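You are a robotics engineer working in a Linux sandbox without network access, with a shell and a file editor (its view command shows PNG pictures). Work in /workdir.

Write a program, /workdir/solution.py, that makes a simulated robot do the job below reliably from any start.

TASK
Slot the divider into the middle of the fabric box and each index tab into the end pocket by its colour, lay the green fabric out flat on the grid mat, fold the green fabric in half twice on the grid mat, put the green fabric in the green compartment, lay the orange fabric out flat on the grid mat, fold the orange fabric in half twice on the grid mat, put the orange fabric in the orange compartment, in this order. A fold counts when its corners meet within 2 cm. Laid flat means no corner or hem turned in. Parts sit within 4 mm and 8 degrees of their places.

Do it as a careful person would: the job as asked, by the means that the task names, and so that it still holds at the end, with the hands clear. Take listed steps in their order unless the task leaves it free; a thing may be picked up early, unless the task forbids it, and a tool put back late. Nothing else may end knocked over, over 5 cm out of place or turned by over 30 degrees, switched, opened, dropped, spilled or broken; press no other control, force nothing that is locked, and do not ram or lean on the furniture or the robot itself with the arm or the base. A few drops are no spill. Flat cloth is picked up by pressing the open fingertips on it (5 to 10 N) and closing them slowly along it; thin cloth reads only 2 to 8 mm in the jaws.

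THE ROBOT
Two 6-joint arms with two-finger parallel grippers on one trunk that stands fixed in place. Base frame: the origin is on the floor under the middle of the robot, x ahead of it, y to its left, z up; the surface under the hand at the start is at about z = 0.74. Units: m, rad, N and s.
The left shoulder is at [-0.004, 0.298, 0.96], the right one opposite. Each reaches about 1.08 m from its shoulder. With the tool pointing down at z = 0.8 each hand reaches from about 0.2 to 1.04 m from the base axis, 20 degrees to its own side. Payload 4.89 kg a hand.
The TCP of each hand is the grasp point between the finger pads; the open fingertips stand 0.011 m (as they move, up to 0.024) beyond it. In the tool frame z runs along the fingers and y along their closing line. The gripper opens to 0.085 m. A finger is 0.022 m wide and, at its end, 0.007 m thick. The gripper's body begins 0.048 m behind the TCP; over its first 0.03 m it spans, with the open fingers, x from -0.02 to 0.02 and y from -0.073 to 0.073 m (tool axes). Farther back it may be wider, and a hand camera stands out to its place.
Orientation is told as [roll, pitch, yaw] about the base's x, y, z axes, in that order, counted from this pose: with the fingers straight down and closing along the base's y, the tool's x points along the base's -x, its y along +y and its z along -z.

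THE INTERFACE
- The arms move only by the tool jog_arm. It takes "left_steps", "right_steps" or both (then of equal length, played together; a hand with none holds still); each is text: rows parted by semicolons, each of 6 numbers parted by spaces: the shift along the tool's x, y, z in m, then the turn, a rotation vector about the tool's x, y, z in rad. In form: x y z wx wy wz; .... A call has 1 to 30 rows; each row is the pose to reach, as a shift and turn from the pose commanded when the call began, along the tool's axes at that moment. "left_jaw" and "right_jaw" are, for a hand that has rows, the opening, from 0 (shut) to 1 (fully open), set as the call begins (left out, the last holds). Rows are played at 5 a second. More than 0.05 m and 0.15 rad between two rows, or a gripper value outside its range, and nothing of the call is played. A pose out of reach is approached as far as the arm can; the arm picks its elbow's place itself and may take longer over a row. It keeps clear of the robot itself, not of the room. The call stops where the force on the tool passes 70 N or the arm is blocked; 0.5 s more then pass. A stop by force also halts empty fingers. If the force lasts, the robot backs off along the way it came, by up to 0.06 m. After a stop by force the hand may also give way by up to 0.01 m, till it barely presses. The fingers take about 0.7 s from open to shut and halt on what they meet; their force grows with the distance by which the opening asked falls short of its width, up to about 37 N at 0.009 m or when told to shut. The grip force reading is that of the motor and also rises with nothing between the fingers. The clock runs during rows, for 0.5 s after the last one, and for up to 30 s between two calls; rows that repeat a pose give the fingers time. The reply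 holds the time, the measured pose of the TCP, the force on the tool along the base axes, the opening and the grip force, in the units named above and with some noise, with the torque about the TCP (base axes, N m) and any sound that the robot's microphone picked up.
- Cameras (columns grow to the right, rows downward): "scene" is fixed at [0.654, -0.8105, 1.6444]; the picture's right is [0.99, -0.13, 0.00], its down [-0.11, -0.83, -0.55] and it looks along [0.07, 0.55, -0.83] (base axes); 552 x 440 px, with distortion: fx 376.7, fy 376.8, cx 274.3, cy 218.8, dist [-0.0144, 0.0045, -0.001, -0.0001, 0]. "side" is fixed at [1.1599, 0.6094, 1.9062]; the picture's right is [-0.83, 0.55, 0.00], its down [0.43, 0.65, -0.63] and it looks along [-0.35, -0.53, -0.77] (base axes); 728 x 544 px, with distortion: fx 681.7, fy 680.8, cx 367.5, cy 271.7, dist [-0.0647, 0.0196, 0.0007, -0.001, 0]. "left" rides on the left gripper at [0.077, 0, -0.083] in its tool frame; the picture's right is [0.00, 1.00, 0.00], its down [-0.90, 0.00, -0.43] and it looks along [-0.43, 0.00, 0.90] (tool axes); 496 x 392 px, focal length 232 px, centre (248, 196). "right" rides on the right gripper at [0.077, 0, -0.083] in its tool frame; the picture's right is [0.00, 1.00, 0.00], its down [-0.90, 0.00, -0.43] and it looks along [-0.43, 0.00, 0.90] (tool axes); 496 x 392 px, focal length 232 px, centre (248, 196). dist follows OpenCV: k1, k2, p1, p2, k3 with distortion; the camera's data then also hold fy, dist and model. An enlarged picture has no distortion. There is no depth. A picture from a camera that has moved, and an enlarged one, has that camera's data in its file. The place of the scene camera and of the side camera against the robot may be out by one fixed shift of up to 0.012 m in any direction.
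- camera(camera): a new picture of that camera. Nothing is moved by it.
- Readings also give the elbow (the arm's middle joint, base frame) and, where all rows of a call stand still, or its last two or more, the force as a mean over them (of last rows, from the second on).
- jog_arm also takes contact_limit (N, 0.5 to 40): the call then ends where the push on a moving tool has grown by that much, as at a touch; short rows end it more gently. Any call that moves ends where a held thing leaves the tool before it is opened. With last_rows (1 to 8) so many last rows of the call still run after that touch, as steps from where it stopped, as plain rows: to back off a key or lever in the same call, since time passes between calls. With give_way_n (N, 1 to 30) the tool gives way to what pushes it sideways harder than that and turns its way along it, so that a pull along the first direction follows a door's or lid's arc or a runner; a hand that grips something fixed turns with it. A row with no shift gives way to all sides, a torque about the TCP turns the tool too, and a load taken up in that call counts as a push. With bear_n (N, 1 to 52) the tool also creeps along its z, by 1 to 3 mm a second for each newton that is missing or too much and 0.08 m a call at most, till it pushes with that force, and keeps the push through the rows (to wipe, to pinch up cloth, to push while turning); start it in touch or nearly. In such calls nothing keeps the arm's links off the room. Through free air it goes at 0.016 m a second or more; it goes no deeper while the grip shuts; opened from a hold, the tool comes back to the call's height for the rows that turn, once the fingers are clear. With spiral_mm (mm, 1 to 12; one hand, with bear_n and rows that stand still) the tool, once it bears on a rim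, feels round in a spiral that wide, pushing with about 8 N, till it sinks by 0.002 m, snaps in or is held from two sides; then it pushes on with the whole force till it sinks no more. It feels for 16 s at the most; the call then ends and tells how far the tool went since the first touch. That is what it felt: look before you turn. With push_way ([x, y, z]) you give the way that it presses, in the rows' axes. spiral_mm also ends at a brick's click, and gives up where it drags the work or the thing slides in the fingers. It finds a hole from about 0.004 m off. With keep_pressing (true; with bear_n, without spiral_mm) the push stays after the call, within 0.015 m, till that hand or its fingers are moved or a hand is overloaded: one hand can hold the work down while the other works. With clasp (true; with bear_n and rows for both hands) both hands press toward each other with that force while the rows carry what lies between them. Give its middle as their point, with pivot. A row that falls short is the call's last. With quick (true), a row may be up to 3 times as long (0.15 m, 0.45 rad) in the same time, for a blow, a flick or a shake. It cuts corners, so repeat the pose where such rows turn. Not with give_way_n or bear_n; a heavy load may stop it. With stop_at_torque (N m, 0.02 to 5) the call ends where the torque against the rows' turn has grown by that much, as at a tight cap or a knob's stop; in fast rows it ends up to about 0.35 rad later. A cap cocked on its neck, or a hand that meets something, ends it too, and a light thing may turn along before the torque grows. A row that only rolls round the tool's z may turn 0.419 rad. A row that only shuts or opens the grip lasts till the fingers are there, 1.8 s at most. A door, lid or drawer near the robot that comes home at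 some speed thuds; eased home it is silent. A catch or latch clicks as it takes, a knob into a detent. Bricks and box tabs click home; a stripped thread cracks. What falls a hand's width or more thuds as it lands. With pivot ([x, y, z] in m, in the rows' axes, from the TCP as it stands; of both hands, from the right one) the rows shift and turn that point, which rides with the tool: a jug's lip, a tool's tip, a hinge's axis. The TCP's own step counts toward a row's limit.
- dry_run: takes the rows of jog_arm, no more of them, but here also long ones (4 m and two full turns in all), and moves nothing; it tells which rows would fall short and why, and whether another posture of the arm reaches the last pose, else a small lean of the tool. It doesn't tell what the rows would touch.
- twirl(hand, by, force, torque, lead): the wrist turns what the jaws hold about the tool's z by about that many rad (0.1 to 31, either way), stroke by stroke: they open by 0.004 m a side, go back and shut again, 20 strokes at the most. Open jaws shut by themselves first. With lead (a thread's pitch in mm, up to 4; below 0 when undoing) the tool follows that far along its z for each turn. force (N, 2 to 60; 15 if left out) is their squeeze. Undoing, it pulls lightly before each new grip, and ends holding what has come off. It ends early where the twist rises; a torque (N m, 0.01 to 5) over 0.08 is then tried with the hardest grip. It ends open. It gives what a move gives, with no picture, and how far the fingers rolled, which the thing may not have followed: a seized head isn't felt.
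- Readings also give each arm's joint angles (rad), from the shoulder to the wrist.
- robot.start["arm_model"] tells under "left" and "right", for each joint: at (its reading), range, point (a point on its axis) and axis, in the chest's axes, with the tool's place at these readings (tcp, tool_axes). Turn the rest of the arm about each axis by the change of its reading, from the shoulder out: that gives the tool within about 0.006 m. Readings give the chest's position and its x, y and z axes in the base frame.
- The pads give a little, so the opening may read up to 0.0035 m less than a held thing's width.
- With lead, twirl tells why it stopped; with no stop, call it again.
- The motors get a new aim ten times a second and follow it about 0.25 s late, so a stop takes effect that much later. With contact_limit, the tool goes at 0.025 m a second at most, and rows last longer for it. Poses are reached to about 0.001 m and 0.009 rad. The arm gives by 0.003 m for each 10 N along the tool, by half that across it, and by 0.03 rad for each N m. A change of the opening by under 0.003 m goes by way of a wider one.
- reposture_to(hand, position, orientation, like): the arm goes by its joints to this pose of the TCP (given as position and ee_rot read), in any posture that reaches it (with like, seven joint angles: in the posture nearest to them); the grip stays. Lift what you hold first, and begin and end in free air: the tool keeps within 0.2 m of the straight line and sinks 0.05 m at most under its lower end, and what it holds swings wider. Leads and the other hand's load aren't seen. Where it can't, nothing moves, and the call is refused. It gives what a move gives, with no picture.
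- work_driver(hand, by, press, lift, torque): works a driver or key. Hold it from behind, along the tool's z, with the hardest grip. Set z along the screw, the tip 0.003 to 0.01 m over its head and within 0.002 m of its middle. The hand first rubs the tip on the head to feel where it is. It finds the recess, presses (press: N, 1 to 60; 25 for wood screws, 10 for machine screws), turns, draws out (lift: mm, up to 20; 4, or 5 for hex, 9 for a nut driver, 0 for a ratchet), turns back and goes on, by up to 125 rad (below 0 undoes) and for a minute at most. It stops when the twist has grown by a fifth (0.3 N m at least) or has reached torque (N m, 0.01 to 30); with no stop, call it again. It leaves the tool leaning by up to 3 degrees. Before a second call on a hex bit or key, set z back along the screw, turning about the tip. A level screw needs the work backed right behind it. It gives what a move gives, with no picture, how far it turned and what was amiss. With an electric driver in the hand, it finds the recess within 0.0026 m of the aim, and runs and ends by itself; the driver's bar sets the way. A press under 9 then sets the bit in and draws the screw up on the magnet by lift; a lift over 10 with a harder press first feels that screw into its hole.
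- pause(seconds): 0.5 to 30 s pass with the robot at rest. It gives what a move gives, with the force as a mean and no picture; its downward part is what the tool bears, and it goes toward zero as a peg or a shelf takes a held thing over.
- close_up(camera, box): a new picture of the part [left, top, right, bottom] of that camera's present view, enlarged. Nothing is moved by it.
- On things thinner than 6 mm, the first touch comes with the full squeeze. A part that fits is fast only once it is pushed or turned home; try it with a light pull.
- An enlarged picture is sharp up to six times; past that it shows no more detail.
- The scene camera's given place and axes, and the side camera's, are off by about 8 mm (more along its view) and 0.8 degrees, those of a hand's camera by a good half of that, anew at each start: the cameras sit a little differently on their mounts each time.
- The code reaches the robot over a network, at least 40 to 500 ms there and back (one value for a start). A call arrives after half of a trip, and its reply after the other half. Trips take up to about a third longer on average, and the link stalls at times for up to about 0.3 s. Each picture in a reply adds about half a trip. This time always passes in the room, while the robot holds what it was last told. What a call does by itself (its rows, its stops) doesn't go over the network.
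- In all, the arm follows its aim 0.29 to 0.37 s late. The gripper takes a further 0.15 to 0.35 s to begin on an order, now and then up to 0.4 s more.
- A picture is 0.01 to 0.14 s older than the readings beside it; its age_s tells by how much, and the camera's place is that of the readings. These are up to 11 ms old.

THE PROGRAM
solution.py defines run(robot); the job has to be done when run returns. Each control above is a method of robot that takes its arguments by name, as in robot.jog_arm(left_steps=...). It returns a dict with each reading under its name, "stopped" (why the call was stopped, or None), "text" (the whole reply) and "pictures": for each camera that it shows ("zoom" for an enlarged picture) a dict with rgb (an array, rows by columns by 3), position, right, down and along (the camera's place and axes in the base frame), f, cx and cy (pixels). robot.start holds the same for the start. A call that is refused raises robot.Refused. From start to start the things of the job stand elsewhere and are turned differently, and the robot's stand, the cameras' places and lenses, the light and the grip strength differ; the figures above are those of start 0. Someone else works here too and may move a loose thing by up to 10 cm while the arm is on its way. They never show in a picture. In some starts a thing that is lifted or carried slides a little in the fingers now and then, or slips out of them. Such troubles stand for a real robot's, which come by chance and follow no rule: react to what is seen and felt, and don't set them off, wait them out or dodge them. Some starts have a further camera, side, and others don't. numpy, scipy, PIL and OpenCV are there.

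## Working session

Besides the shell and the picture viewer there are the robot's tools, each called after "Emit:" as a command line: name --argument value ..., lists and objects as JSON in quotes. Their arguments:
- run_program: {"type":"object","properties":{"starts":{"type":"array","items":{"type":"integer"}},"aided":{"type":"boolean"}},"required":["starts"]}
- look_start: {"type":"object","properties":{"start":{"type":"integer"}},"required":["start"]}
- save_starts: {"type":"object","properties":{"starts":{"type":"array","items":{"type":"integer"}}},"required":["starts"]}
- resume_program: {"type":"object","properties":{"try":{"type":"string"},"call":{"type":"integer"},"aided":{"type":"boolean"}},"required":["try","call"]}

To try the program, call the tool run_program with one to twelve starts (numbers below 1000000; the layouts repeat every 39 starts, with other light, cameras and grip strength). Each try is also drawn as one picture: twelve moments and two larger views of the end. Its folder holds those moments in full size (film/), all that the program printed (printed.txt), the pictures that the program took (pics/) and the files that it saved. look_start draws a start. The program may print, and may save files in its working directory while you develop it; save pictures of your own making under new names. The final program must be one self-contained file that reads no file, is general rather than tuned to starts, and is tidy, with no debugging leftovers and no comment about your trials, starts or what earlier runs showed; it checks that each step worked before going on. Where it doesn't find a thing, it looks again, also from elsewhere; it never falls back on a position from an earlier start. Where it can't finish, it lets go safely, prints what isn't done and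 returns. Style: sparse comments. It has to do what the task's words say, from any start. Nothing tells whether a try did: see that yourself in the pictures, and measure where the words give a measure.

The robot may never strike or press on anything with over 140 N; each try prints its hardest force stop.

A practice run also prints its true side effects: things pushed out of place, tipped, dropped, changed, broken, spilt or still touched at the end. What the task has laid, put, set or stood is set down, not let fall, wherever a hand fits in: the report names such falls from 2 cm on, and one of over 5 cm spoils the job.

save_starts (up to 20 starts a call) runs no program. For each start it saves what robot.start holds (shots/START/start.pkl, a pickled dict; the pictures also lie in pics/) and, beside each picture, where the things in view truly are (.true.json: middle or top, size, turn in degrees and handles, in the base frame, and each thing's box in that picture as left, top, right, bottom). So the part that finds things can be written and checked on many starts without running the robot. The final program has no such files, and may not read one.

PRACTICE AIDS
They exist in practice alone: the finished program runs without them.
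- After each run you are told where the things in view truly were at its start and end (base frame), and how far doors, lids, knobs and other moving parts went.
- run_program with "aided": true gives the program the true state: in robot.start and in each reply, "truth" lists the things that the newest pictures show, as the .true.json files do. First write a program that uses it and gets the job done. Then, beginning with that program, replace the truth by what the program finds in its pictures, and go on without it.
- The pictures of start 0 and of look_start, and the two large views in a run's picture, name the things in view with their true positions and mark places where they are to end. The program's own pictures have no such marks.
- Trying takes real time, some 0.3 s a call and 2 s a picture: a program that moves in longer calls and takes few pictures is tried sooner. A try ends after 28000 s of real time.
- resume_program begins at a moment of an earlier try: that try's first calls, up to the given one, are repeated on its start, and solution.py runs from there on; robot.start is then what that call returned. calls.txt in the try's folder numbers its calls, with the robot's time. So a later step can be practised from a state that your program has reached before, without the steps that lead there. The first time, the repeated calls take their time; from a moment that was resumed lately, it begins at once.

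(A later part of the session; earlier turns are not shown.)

Emit:
run_program --starts '[0,1,2,3,4,5,6,7,8,9,10,11]' --aided true

```text
start 0: the program ran to its end; ended at 308 s after 138 calls; force stops 0; side effects: none; picture: runs/019_start0/film.png
truly, at the start (base frame, m): divider middle [0.939, -0.334, 0.779], turned -118.0 degrees; green index tab middle [0.877, -0.357, 0.774], turned -118.0 degrees; orange index tab middle [0.924, -0.269, 0.774], turned -118.0 degrees; green fabric middle [0.62, -0.487, 0.755]; grid mat top [0.725, -0.226, 0.74], turned -99.0 degrees; green compartment top [0.719, 0.069, 0.746], turned -99.0 degrees; orange fabric middle [0.807, -0.548, 0.756]; orange compartment top [0.891, 0.042, 0.746], turned -99.0 degrees; fabric box middle [0.805, 0.055, 0.765], turned -99.0 degrees
truly, at the end (base frame, m): divider middle [0.939, -0.334, 0.779], turned -118.0 degrees; green index tab middle [0.877, -0.357, 0.774], turned -118.0 degrees; orange index tab middle [0.924, -0.269, 0.774], turned -118.0 degrees; green fabric middle [0.62, -0.487, 0.755]; grid mat top [0.725, -0.226, 0.74], turned -99.0 degrees; green compartment top [0.719, 0.069, 0.746], turned -99.0 degrees; orange fabric middle [0.747, -0.223, 0.742]; orange compartment top [0.891, 0.042, 0.746], turned -99.0 degrees; hat bobble middle [0.576, 0.332, 0.749], turned -99.0 degrees; doll bodice middle [0.655, 0.319, 0.758], turned -119.0 degrees; divider block middle [0.92, -0.323, 0.75], turned -118.0 degrees; doll hat middle [0.743, 0.3, 0.748], turned -99.0 degrees; fabric box middle [0.805, 0.055, 0.765], turned -99.0 degrees; doll shoe middle [0.596, 0.419, 0.747], turned -129.0 degrees; striped doll stocking middle [0.677, 0.397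, 0.758], turned -99.0 degrees

start 1: the program ran to its end; ended at 323 s after 190 calls; force stops 0; side effects: none; picture: runs/019_start1/film.png
truly, at the start (base frame, m): divider middle [0.97, -0.267, 0.779], turned -123.0 degrees; green index tab middle [0.906, -0.285, 0.774], turned -123.0 degrees; orange index tab middle [0.96, -0.201, 0.774], turned -123.0 degrees; green fabric middle [0.62, -0.487, 0.755]; grid mat top [0.725, -0.226, 0.74], turned -99.0 degrees; green compartment top [0.719, 0.069, 0.746], turned -99.0 degrees; orange fabric middle [0.807, -0.548, 0.756]; orange compartment top [0.891, 0.042, 0.746], turned -99.0 degrees; fabric box middle [0.805, 0.055, 0.765], turned -99.0 degrees; doll bodice middle [0.655, 0.319, 0.758], turned -119.0 degrees; hat bobble middle [0.576, 0.332, 0.749], turned -99.0 degrees; doll hat middle [0.743, 0.3, 0.748], turned -99.0 degrees
truly, at the end (base frame, m): divider middle [0.97, -0.267, 0.779], turned -123.0 degrees; green index tab middle [0.906, -0.285, 0.774], turned -123.0 degrees; orange index tab middle [0.96, -0.201, 0.774], turned -123.0 degrees; green fabric middle [0.62, -0.487, 0.755]; grid mat top [0.725, -0.226, 0.74], turned -99.0 degrees; green compartment top [0.719, 0.069, 0.746], turned -99.0 degrees; orange fabric middle [0.692, -0.236, 0.742]; orange compartment top [0.891, 0.042, 0.746], turned -99.0 degrees; hat bobble middle [0.576, 0.332, 0.749], turned -99.0 degrees; doll bodice middle [0.655, 0.319, 0.758], turned -119.0 degrees; doll hat middle [0.743, 0.3, 0.748], turned -99.0 degrees; fabric box middle [0.805, 0.055, 0.765], turned -99.0 degrees; doll shoe middle [0.596, 0.419, 0.747], turned -129.0 degrees; striped doll stocking middle [0.677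, 0.397, 0.758], turned -99.0 degrees; divider block middle [0.951, -0.255, 0.75], turned -123.0 degrees

start 2: the program ran to its end; ended at 289 s after 163 calls; force stops 0; side effects: none; picture: runs/019_start2/film.png
truly, at the start (base frame, m): divider middle [1.008, -0.23, 0.779], turned -125.0 degrees; green index tab middle [0.943, -0.245, 0.774], turned -125.0 degrees; orange index tab middle [1.001, -0.164, 0.774], turned -125.0 degrees; green fabric middle [0.621, -0.487, 0.755]; grid mat top [0.725, -0.226, 0.74], turned -99.0 degrees; green compartment top [0.719, 0.069, 0.746], turned -99.0 degrees; orange fabric middle [0.807, -0.548, 0.756]; orange compartment top [0.891, 0.042, 0.746], turned -99.0 degrees; fabric box middle [0.805, 0.055, 0.765], turned -99.0 degrees; yellow doll t-shirt middle [0.694, -0.855, 0.761]; doll bodice middle [0.655, 0.319, 0.758], turned -119.0 degrees
truly, at the end (base frame, m): divider middle [1.008, -0.23, 0.779], turned -125.0 degrees; green index tab middle [0.943, -0.245, 0.774], turned -125.0 degrees; orange index tab middle [1.001, -0.164, 0.774], turned -125.0 degrees; green fabric middle [0.621, -0.487, 0.755]; grid mat top [0.725, -0.226, 0.74], turned -99.0 degrees; green compartment top [0.719, 0.069, 0.746], turned -99.0 degrees; orange fabric middle [0.884, 0.039, 0.755]; orange compartment top [0.891, 0.042, 0.746], turned -99.0 degrees; fabric box middle [0.805, 0.055, 0.765], turned -99.0 degrees; doll hat middle [0.743, 0.3, 0.748], turned -99.0 degrees; divider block middle [0.99, -0.217, 0.75], turned -125.0 degrees; doll bodice middle [0.655, 0.319, 0.758], turned -119.0 degrees; doll flounce middle [0.761, 0.383, 0.747], turned -99.0 degrees; doll arm middle [0.858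, 0.45, 0.78], turned -99.0 degrees

start 3: the program ran to its end; ended at 300 s after 164 calls; force stops 0; side effects: none; picture: runs/019_start3/film.png
truly, at the start (base frame, m): divider middle [1.013, -0.217, 0.779], turned -123.0 degrees; green index tab middle [0.949, -0.235, 0.774], turned -123.0 degrees; orange index tab middle [1.003, -0.151, 0.774], turned -123.0 degrees; green fabric middle [0.621, -0.487, 0.755]; grid mat top [0.725, -0.226, 0.74], turned -99.0 degrees; green compartment top [0.719, 0.069, 0.746], turned -99.0 degrees; orange fabric middle [0.807, -0.548, 0.756]; orange compartment top [0.891, 0.042, 0.746], turned -99.0 degrees; fabric box middle [0.805, 0.055, 0.765], turned -99.0 degrees; doll bodice middle [0.655, 0.319, 0.758], turned -119.0 degrees; doll hat middle [0.743, 0.3, 0.748], turned -99.0 degrees; hat bobble middle [0.576, 0.332, 0.749], turned -99.0 degrees; striped doll stocking middle [0.677, 0.397, 0.758], turned -99.0 degrees; doll flounce middle [0.761, 0.383, 0.747], turned -99.0 degrees; doll shoe middle [0.596, 0.419, 0.747], turned -129.0 degrees
truly, at the end (base frame, m): divider middle [1.013, -0.217, 0.779], turned -123.0 degrees; green index tab middle [0.949, -0.235, 0.774], turned -123.0 degrees; orange index tab middle [1.003, -0.151, 0.774], turned -123.0 degrees; green fabric middle [0.621, -0.487, 0.755]; grid mat top [0.725, -0.226, 0.74], turned -99.0 degrees; green compartment top [0.719, 0.069, 0.746], turned -99.0 degrees; orange fabric middle [0.703, -0.192, 0.742]; orange compartment top [0.891, 0.042, 0.746], turned -99.0 degrees; hat bobble middle [0.576, 0.332, 0.749], turned -99.0 degrees; doll bodice middle [0.655, 0.319, 0.758], turned -119.0 degrees; doll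 hat middle [0.743, 0.3, 0.748], turned -99.0 degrees; fabric box middle [0.805, 0.055, 0.765], turned -99.0 degrees; doll shoe middle [0.596, 0.419, 0.747], turned -129.0 degrees; striped doll stocking middle [0.677, 0.397, 0.758], turned -99.0 degrees

start 4: the program ran to its end; ended at 324 s after 129 calls; force stops 0; side effects: none; picture: runs/019_start4/film.png
truly, at the start (base frame, m): divider middle [0.938, -0.302, 0.779], turned -98.0 degrees; green index tab middle [0.887, -0.345, 0.774], turned -98.0 degrees; orange index tab middle [0.901, -0.246, 0.774], turned -98.0 degrees; green fabric middle [0.621, -0.487, 0.755]; grid mat top [0.725, -0.226, 0.74], turned -99.0 degrees; green compartment top [0.719, 0.069, 0.746], turned -99.0 degrees; orange fabric middle [0.807, -0.548, 0.756]; orange compartment top [0.891, 0.042, 0.746], turned -99.0 degrees; fabric box middle [0.805, 0.055, 0.765], turned -99.0 degrees; doll bodice middle [0.655, 0.319, 0.758], turned -119.0 degrees; hat bobble middle [0.576, 0.332, 0.749], turned -99.0 degrees; doll hat middle [0.743, 0.3, 0.748], turned -99.0 degrees
truly, at the end (base frame, m): divider middle [0.938, -0.302, 0.779], turned -98.0 degrees; green index tab middle [0.887, -0.345, 0.774], turned -98.0 degrees; orange index tab middle [0.901, -0.246, 0.774], turned -98.0 degrees; green fabric middle [0.621, -0.487, 0.755]; grid mat top [0.725, -0.226, 0.74], turned -99.0 degrees; green compartment top [0.719, 0.069, 0.746], turned -99.0 degrees; orange fabric middle [0.716, -0.227, 0.742]; orange compartment top [0.891, 0.042, 0.746], turned -99.0 degrees; hat bobble middle [0.576, 0.332, 0.749], turned -99.0 degrees; doll bodice middle [0.655, 0.319, 0.758], turned -119.0 degrees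; divider block middle [0.916, -0.299, 0.75], turned -98.0 degrees; doll hat middle [0.743, 0.3, 0.748], turned -99.0 degrees; fabric box middle [0.805, 0.055, 0.765], turned -99.0 degrees; doll shoe middle [0.596, 0.419, 0.747], turned -129.0 degrees; striped doll stocking middle [0.677, 0.397, 0.758], turned -99.0 degrees

start 5: the program ran to its end; ended at 299 s after 158 calls; force stops 0; side effects: none; picture: runs/019_start5/film.png
truly, at the start (base frame, m): divider middle [0.961, -0.268, 0.779], turned -131.0 degrees; green index tab middle [0.895, -0.277, 0.774], turned -131.0 degrees; orange index tab middle [0.961, -0.201, 0.774], turned -131.0 degrees; green fabric middle [0.621, -0.487, 0.755]; grid mat top [0.725, -0.226, 0.74], turned -99.0 degrees; green compartment top [0.719, 0.069, 0.746], turned -99.0 degrees; orange fabric middle [0.807, -0.548, 0.756]; orange compartment top [0.891, 0.042, 0.746], turned -99.0 degrees; fabric box middle [0.805, 0.055, 0.765], turned -99.0 degrees
truly, at the end (base frame, m): divider middle [0.961, -0.268, 0.779], turned -131.0 degrees; green index tab middle [0.895, -0.277, 0.774], turned -131.0 degrees; orange index tab middle [0.961, -0.201, 0.774], turned -131.0 degrees; green fabric middle [0.608, -0.512, 0.755]; grid mat top [0.725, -0.226, 0.74], turned -99.0 degrees; green compartment top [0.719, 0.069, 0.746], turned -99.0 degrees; orange fabric middle [0.711, -0.223, 0.742]; orange compartment top [0.891, 0.042, 0.746], turned -99.0 degrees; hat bobble middle [0.576, 0.332, 0.749], turned -99.0 degrees; doll bodice middle [0.655, 0.319, 0.758], turned -119.0 degrees; divider block middle [0.945, -0.254, 0.75], turned -131.0 degrees; doll hat middle [0.743, 0.3, 0.748],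 turned -99.0 degrees; fabric box middle [0.805, 0.055, 0.765], turned -99.0 degrees; doll shoe middle [0.596, 0.419, 0.747], turned -129.0 degrees; striped doll stocking middle [0.677, 0.397, 0.758], turned -99.0 degrees

start 6: the program ran to its end; ended at 310 s after 171 calls; force stops 0; side effects: none; picture: runs/019_start6/film.png
truly, at the start (base frame, m): divider middle [0.964, -0.304, 0.779], turned -101.0 degrees; green index tab middle [0.912, -0.344, 0.774], turned -101.0 degrees; orange index tab middle [0.93, -0.246, 0.774], turned -101.0 degrees; green fabric middle [0.621, -0.487, 0.755]; grid mat top [0.725, -0.226, 0.74], turned -99.0 degrees; green compartment top [0.719, 0.069, 0.746], turned -99.0 degrees; orange fabric middle [0.807, -0.548, 0.756]; orange compartment top [0.891, 0.042, 0.746], turned -99.0 degrees; fabric box middle [0.805, 0.055, 0.765], turned -99.0 degrees
truly, at the end (base frame, m): divider middle [0.964, -0.304, 0.779], turned -101.0 degrees; green index tab middle [0.912, -0.344, 0.774], turned -101.0 degrees; orange index tab middle [0.931, -0.246, 0.774], turned -101.0 degrees; green fabric middle [0.62, -0.487, 0.755]; grid mat top [0.725, -0.226, 0.74], turned -99.0 degrees; green compartment top [0.719, 0.069, 0.746], turned -99.0 degrees; orange fabric middle [0.888, 0.048, 0.753]; orange compartment top [0.891, 0.042, 0.746], turned -99.0 degrees; fabric box middle [0.805, 0.055, 0.765], turned -99.0 degrees; doll hat middle [0.743, 0.3, 0.748], turned -99.0 degrees; doll bodice middle [0.655, 0.319, 0.758], turned -119.0 degrees; doll flounce middle [0.761, 0.383, 0.747], turned -99.0 degrees; divider block middle [0.942, -0.299, 0.75], turned -101.0 degrees; doll arm middle [0.858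, 0.45, 0.78], turned -99.0 degrees

start 7: the program ran to its end; ended at 297 s after 159 calls; force stops 0; side effects: none; picture: runs/019_start7/film.png
truly, at the start (base frame, m): divider middle [0.964, -0.301, 0.779], turned -93.0 degrees; green index tab middle [0.918, -0.349, 0.774], turned -93.0 degrees; orange index tab middle [0.922, -0.249, 0.774], turned -93.0 degrees; green fabric middle [0.621, -0.487, 0.755]; grid mat top [0.725, -0.226, 0.74], turned -99.0 degrees; green compartment top [0.719, 0.069, 0.746], turned -99.0 degrees; orange fabric middle [0.807, -0.548, 0.756]; orange compartment top [0.891, 0.042, 0.746], turned -99.0 degrees; fabric box middle [0.805, 0.055, 0.765], turned -99.0 degrees; doll bodice middle [0.655, 0.319, 0.758], turned -119.0 degrees; hat bobble middle [0.576, 0.332, 0.749], turned -99.0 degrees
truly, at the end (base frame, m): divider middle [0.964, -0.301, 0.779], turned -93.0 degrees; green index tab middle [0.918, -0.349, 0.774], turned -93.0 degrees; orange index tab middle [0.922, -0.249, 0.774], turned -93.0 degrees; green fabric middle [0.621, -0.487, 0.755]; grid mat top [0.725, -0.226, 0.74], turned -99.0 degrees; green compartment top [0.719, 0.069, 0.746], turned -99.0 degrees; orange fabric middle [0.745, -0.205, 0.742]; orange compartment top [0.891, 0.042, 0.746], turned -99.0 degrees; hat bobble middle [0.576, 0.332, 0.749], turned -99.0 degrees; doll bodice middle [0.655, 0.319, 0.758], turned -119.0 degrees; divider block middle [0.942, -0.3, 0.75], turned -93.0 degrees; doll hat middle [0.743, 0.3, 0.748], turned -99.0 degrees; fabric box middle [0.805, 0.055, 0.765], turned -99.0 degrees; doll shoe middle [0.596, 0.419, 0.747], turned -129.0 degrees; striped doll stocking middle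 [0.677, 0.397, 0.758], turned -99.0 degrees

start 8: the program ran to its end; ended at 310 s after 140 calls; force stops 0; side effects: none; picture: runs/019_start8/film.png
truly, at the start (base frame, m): divider middle [0.99, -0.238, 0.779], turned -91.0 degrees; green index tab middle [0.946, -0.287, 0.774], turned -91.0 degrees; orange index tab middle [0.947, -0.187, 0.774], turned -91.0 degrees; green fabric middle [0.621, -0.487, 0.755]; grid mat top [0.725, -0.226, 0.74], turned -99.0 degrees; green compartment top [0.719, 0.069, 0.746], turned -99.0 degrees; orange fabric middle [0.807, -0.548, 0.756]; orange compartment top [0.891, 0.042, 0.746], turned -99.0 degrees; fabric box middle [0.805, 0.055, 0.765], turned -99.0 degrees; doll bodice middle [0.655, 0.319, 0.758], turned -119.0 degrees; doll hat middle [0.743, 0.3, 0.748], turned -99.0 degrees; hat bobble middle [0.576, 0.332, 0.749], turned -99.0 degrees; striped doll stocking middle [0.677, 0.397, 0.758], turned -99.0 degrees
truly, at the end (base frame, m): divider middle [0.99, -0.238, 0.779], turned -91.0 degrees; green index tab middle [0.946, -0.287, 0.774], turned -91.0 degrees; orange index tab middle [0.947, -0.187, 0.774], turned -91.0 degrees; green fabric middle [0.621, -0.487, 0.755]; grid mat top [0.725, -0.226, 0.74], turned -99.0 degrees; green compartment top [0.719, 0.07, 0.746], turned -99.0 degrees; orange fabric middle [0.735, -0.199, 0.743]; orange compartment top [0.891, 0.042, 0.746], turned -99.0 degrees; hat bobble middle [0.576, 0.332, 0.749], turned -99.0 degrees; doll bodice middle [0.655, 0.319, 0.758], turned -119.0 degrees; doll hat middle [0.743, 0.3, 0.748], turned -99.0 degrees; fabric box middle [0.805, 0.056, 0.765], turned -99.0 degrees; doll shoe middle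 [0.596, 0.419, 0.747], turned -129.0 degrees; striped doll stocking middle [0.677, 0.397, 0.758], turned -99.0 degrees; divider block middle [0.968, -0.238, 0.75], turned -91.0 degrees

start 9: the program ran to its end; ended at 189 s after 100 calls; force stops 0; side effects: none; picture: runs/019_start9/film.png
truly, at the start (base frame, m): divider middle [0.961, -0.227, 0.779], turned -111.0 degrees; green index tab middle [0.902, -0.258, 0.774], turned -111.0 degrees; orange index tab middle [0.938, -0.165, 0.774], turned -111.0 degrees; green fabric middle [0.621, -0.487, 0.755]; grid mat top [0.725, -0.226, 0.74], turned -99.0 degrees; green compartment top [0.719, 0.069, 0.746], turned -99.0 degrees; orange fabric middle [0.807, -0.548, 0.756]; orange compartment top [0.891, 0.042, 0.746], turned -99.0 degrees; fabric box middle [0.805, 0.055, 0.765], turned -99.0 degrees; doll bodice middle [0.655, 0.319, 0.758], turned -119.0 degrees; doll hat middle [0.743, 0.3, 0.748], turned -99.0 degrees; hat bobble middle [0.576, 0.332, 0.749], turned -99.0 degrees; striped doll stocking middle [0.677, 0.397, 0.758], turned -99.0 degrees; doll flounce middle [0.761, 0.383, 0.747], turned -99.0 degrees; doll shoe middle [0.596, 0.419, 0.747], turned -129.0 degrees
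truly, at the end (base frame, m): divider middle [0.961, -0.227, 0.779], turned -111.0 degrees; green index tab middle [0.902, -0.258, 0.774], turned -111.0 degrees; orange index tab middle [0.938, -0.165, 0.774], turned -111.0 degrees; green fabric middle [0.621, -0.487, 0.755]; grid mat top [0.725, -0.226, 0.74], turned -99.0 degrees; green compartment top [0.719, 0.069, 0.746], turned -99.0 degrees; orange fabric middle [0.877, 0.046, 0.751]; orange compartment top [0.891, 0.042, 0.746], turned -99.0 degrees; fabric box middle [0.805, 0.055, 0.765], turned -99.0 degrees; divider block middle [0.941, -0.219, 0.75], turned -111.0 degrees; doll hat middle [0.743, 0.3, 0.748], turned -99.0 degrees; doll bodice middle [0.655, 0.319, 0.758], turned -119.0 degrees; doll flounce middle [0.761, 0.383, 0.747], turned -99.0 degrees; doll arm middle [0.858, 0.45, 0.78], turned -99.0 degrees

start 10: the program ran to its end; ended at 332 s after 195 calls; force stops 0; side effects: none; picture: runs/019_start10/film.png
truly, at the start (base frame, m): divider middle [0.974, -0.216, 0.779], turned -102.0 degrees; green index tab middle [0.921, -0.256, 0.774], turned -102.0 degrees; orange index tab middle [0.941, -0.158, 0.774], turned -102.0 degrees; green fabric middle [0.62, -0.487, 0.755]; grid mat top [0.725, -0.226, 0.74], turned -99.0 degrees; green compartment top [0.719, 0.069, 0.746], turned -99.0 degrees; orange fabric middle [0.807, -0.548, 0.756]; orange compartment top [0.891, 0.042, 0.746], turned -99.0 degrees; doll head middle [0.611, 0.523, 0.756], turned -69.0 degrees; doll shoe middle [0.596, 0.419, 0.747], turned -129.0 degrees; hat bobble middle [0.576, 0.332, 0.749], turned -99.0 degrees; doll shoe middle [0.629, 0.628, 0.747], turned -74.0 degrees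; striped doll stocking middle [0.677, 0.397, 0.758], turned -99.0 degrees; doll bodice middle [0.655, 0.319, 0.758], turned -119.0 degrees; doll plinth middle [0.735, 0.504, 0.783], turned -99.0 degrees; striped doll stocking middle [0.713, 0.624, 0.758], turned -99.0 degrees
truly, at the end (base frame, m): divider middle [0.974, -0.216, 0.779], turned -102.0 degrees; green index tab middle [0.921, -0.256, 0.774], turned -102.0 degrees; orange index tab middle [0.941, -0.158, 0.774], turned -102.0 degrees; green fabric middle [0.62, -0.487, 0.755]; grid mat top [0.725, -0.226, 0.74], turned -99.0 degrees; green compartment top [0.719, 0.069, 0.746], turned -99.0 degrees; orange fabric middle [0.668, -0.211, 0.742]; orange compartment top [0.891, 0.042, 0.746], turned -99.0 degrees; hat bobble middle [0.576, 0.332, 0.749], turned -99.0 degrees; doll bodice middle [0.655, 0.319, 0.758], turned -119.0 degrees; doll hat middle [0.743, 0.3, 0.748], turned -99.0 degrees; fabric box middle [0.805, 0.055, 0.765], turned -99.0 degrees; doll shoe middle [0.596, 0.419, 0.747], turned -129.0 degrees; divider block middle [0.953, -0.212, 0.75], turned -102.0 degrees; striped doll stocking middle [0.677, 0.397, 0.758], turned -99.0 degrees

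start 11: the program ran to its end; ended at 407 s after 233 calls; force stops 0; side effects: none; picture: runs/019_start11/film.png
truly, at the start (base frame, m): divider middle [0.984, -0.234, 0.779], turned -124.0 degrees; green index tab middle [0.92, -0.252, 0.774], turned -124.0 degrees; orange index tab middle [0.976, -0.168, 0.774], turned -124.0 degrees; green fabric middle [0.62, -0.487, 0.755]; grid mat top [0.725, -0.226, 0.74], turned -99.0 degrees; green compartment top [0.719, 0.069, 0.746], turned -99.0 degrees; orange fabric middle [0.807, -0.548, 0.756]; orange compartment top [0.891, 0.042, 0.746], turned -99.0 degrees; fabric box middle [0.805, 0.055, 0.765], turned -99.0 degrees; doll bodice middle [0.655, 0.319, 0.758], turned -119.0 degrees; hat bobble middle [0.576, 0.332, 0.749], turned -99.0 degrees; doll hat middle [0.743, 0.3, 0.748], turned -99.0 degrees
truly, at the end (base frame, m): divider middle [0.984, -0.234, 0.779], turned -124.0 degrees; green index tab middle [0.92, -0.252, 0.774], turned -124.0 degrees; orange index tab middle [0.976, -0.168, 0.774], turned -124.0 degrees; green fabric middle [0.62, -0.487, 0.755]; grid mat top [0.725, -0.226, 0.74], turned -99.0 degrees; green compartment top [0.719, 0.069, 0.746], turned -99.0 degrees; orange fabric middle [0.887, 0.055, 0.75]; orange compartment top [0.891, 0.042, 0.746], turned -99.0 degrees; fabric box middle [0.805, 0.055, 0.765], turned -99.0 degrees; doll hat middle [0.743, 0.3, 0.748], turned -99.0 degrees; divider block middle [0.966, -0.222, 0.75], turned -124.0 degrees; doll bodice middle [0.655, 0.319, 0.758], turned -119.0 degrees; doll flounce middle [0.761, 0.383, 0.747], turned -99.0 degrees; doll arm middle [0.858, 0.45, 0.78], turned -99.0 degrees
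```

```bash
cd /workdir; ls; wc -l src/*.py body.py; for s in 0 1 3 4; do echo "== $s"; grep -E 'misfit|fold|missed|OFF|Trouble|pair|hang' runs/019_start$s/notes.txt | cut -c1-170 | head -40; done
```

```text
__pycache__
base.py
body.py
mk.sh
old_chain.py
old_chain2.py
old_cloth13.py
old_cloth16.py
old_cloth17.py
old_fabric11.py
old_fabric12.py
old_fabric13.py
old_fabric14.py
old_fabric15.py
old_fabric16.py
old_fabric17.py
old_fabric18.py
pics
runs
shots
solution.py
src
start0
tools
view
  272 src/00_core.py
  296 src/10_vision.py
  244 src/30_cloth.py
  440 src/40_fabric.py
   23 src/dev.py
   59 src/dev2.py
   33 body.py
 1367 total
== 0
[13 24 35] hang [ 0.09 -0.39] 0.54 False
[34 81 266] pair 1.83/1.83 n1 hem 1.0 t0.0 [-0.    0.06]C0.67 [-0.09 -0.11]C0.61
[55 132 475] pair 2.34/2.34 n1 hem -1.0 t0.0 [-0.02  0.1 ]C0.99 [ 0.02 -0.06]d0.51
[76 183 683] pair 2.45/2.45 n1 hem -1.0 t0.0 [-0.1  0.1]C0.85 [-0.11 -0.08]C0.97
[97 233 857] misfit [24. -2. 12. 14.] 
[139 308 1033] misfit [10. -1. 13.  7.] 
    raise Trouble('the %s fabric does not lie flat' % self.colour)
<run_path>.Trouble: the orange fabric does not lie flat
== 1
[13 20 29] hang [ 0.09 -0.4 ] 0.53 False
[22 36 87] the pinch missed the orange fabric
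[28 44 101] hang [ 0.1  -0.41] 0.60 True
[34 59 174] OFF right 0.4894 0.170 stopped in row 10 (right hand): the held thing left the tool; the commanded pose is now the measured one
[41 68 189] hang [ 0.07 -0.28] 0.90 True
[61 110 353] pair 2.24/2.24 n1 hem 1.0 t0.0 [0.04 0.03]C0.97 [-0.06 -0.11]d0.52
[82 151 514] misfit [33.  5.  7. 12.] 
[128 221 706] misfit [8. 1. 5. 9.] FLAT
[139 236 731] misfit [6. 2. 4. 6.] 
[157 260 793] misfit [5. 3. 4. 7.] FLAT
[168 274 817] misfit [5. 2. 3. 7.] FLAT
[168 274 820] pair 2.97/2.97 n1 hem -1.0 t0.0 [0.03 0.13]C0.99 [-0.13  0.01]C1.01
[191 323 962] misfit [15.  0.  5. 12.] 
    raise Trouble('the %s fabric does not lie flat' % self.colour)
<run_path>.Trouble: the orange fabric does not lie flat
== 3
[13 21 32] hang [ 0.09 -0.4 ] 0.54 False
[34 67 193] pair 1.53/1.53 n1 hem -1.0 t0.0 [-0.09  0.07]C0.98 [-0.11 -0.09]d0.10
[55 112 443] pair 1.55/1.55 n1 hem -1.0 t0.0 [-0.07  0.12]C0.80 [-0.08 -0.04]d0.29
[64 134 545] the pinch missed the orange fabric
[70 141 560] pair 1.98/2.15 n3 hem 1.0 t0.4 [-0.09  0.12]C0.54 [0.02 0.04]C0.83
[91 192 749] misfit [32.  6.  9. 14.] 
[121 233 846] misfit [20.  1.  7. 11.] 
[165 300 1002] misfit [ 7. -0.  5.  7.] FLAT
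    raise Trouble('the %s fabric does not lie flat' % self.colour)
<run_path>.Trouble: the orange fabric does not lie flat
== 4
[13 26 38] hang [ 0.09 -0.4 ] 0.55 False
[34 80 215] pair 1.63/1.63 n1  -1.0 t0.4 [-0.09  0.07]C0.98 [-0.11 -0.09]C0.33
[55 137 467] pair 1.87/1.94 n2 hem 1.0 t0.4 [-0.11  0.08]C0.61 [0.01 0.05]d0.61
[77 204 727] pair 2.73/2.73 n1 hem -1.0 t0.2 [0.04 0.12]C0.92 [-0.14  0.07]C0.93
[100 263 914] misfit [19.  1. 21. 11.] 
[130 323 1047] misfit [12. -2. 21.  7.] 
    raise Trouble('the %s fabric does not lie flat' % self.colour)
<run_path>.Trouble: the orange fabric does not lie flat
```

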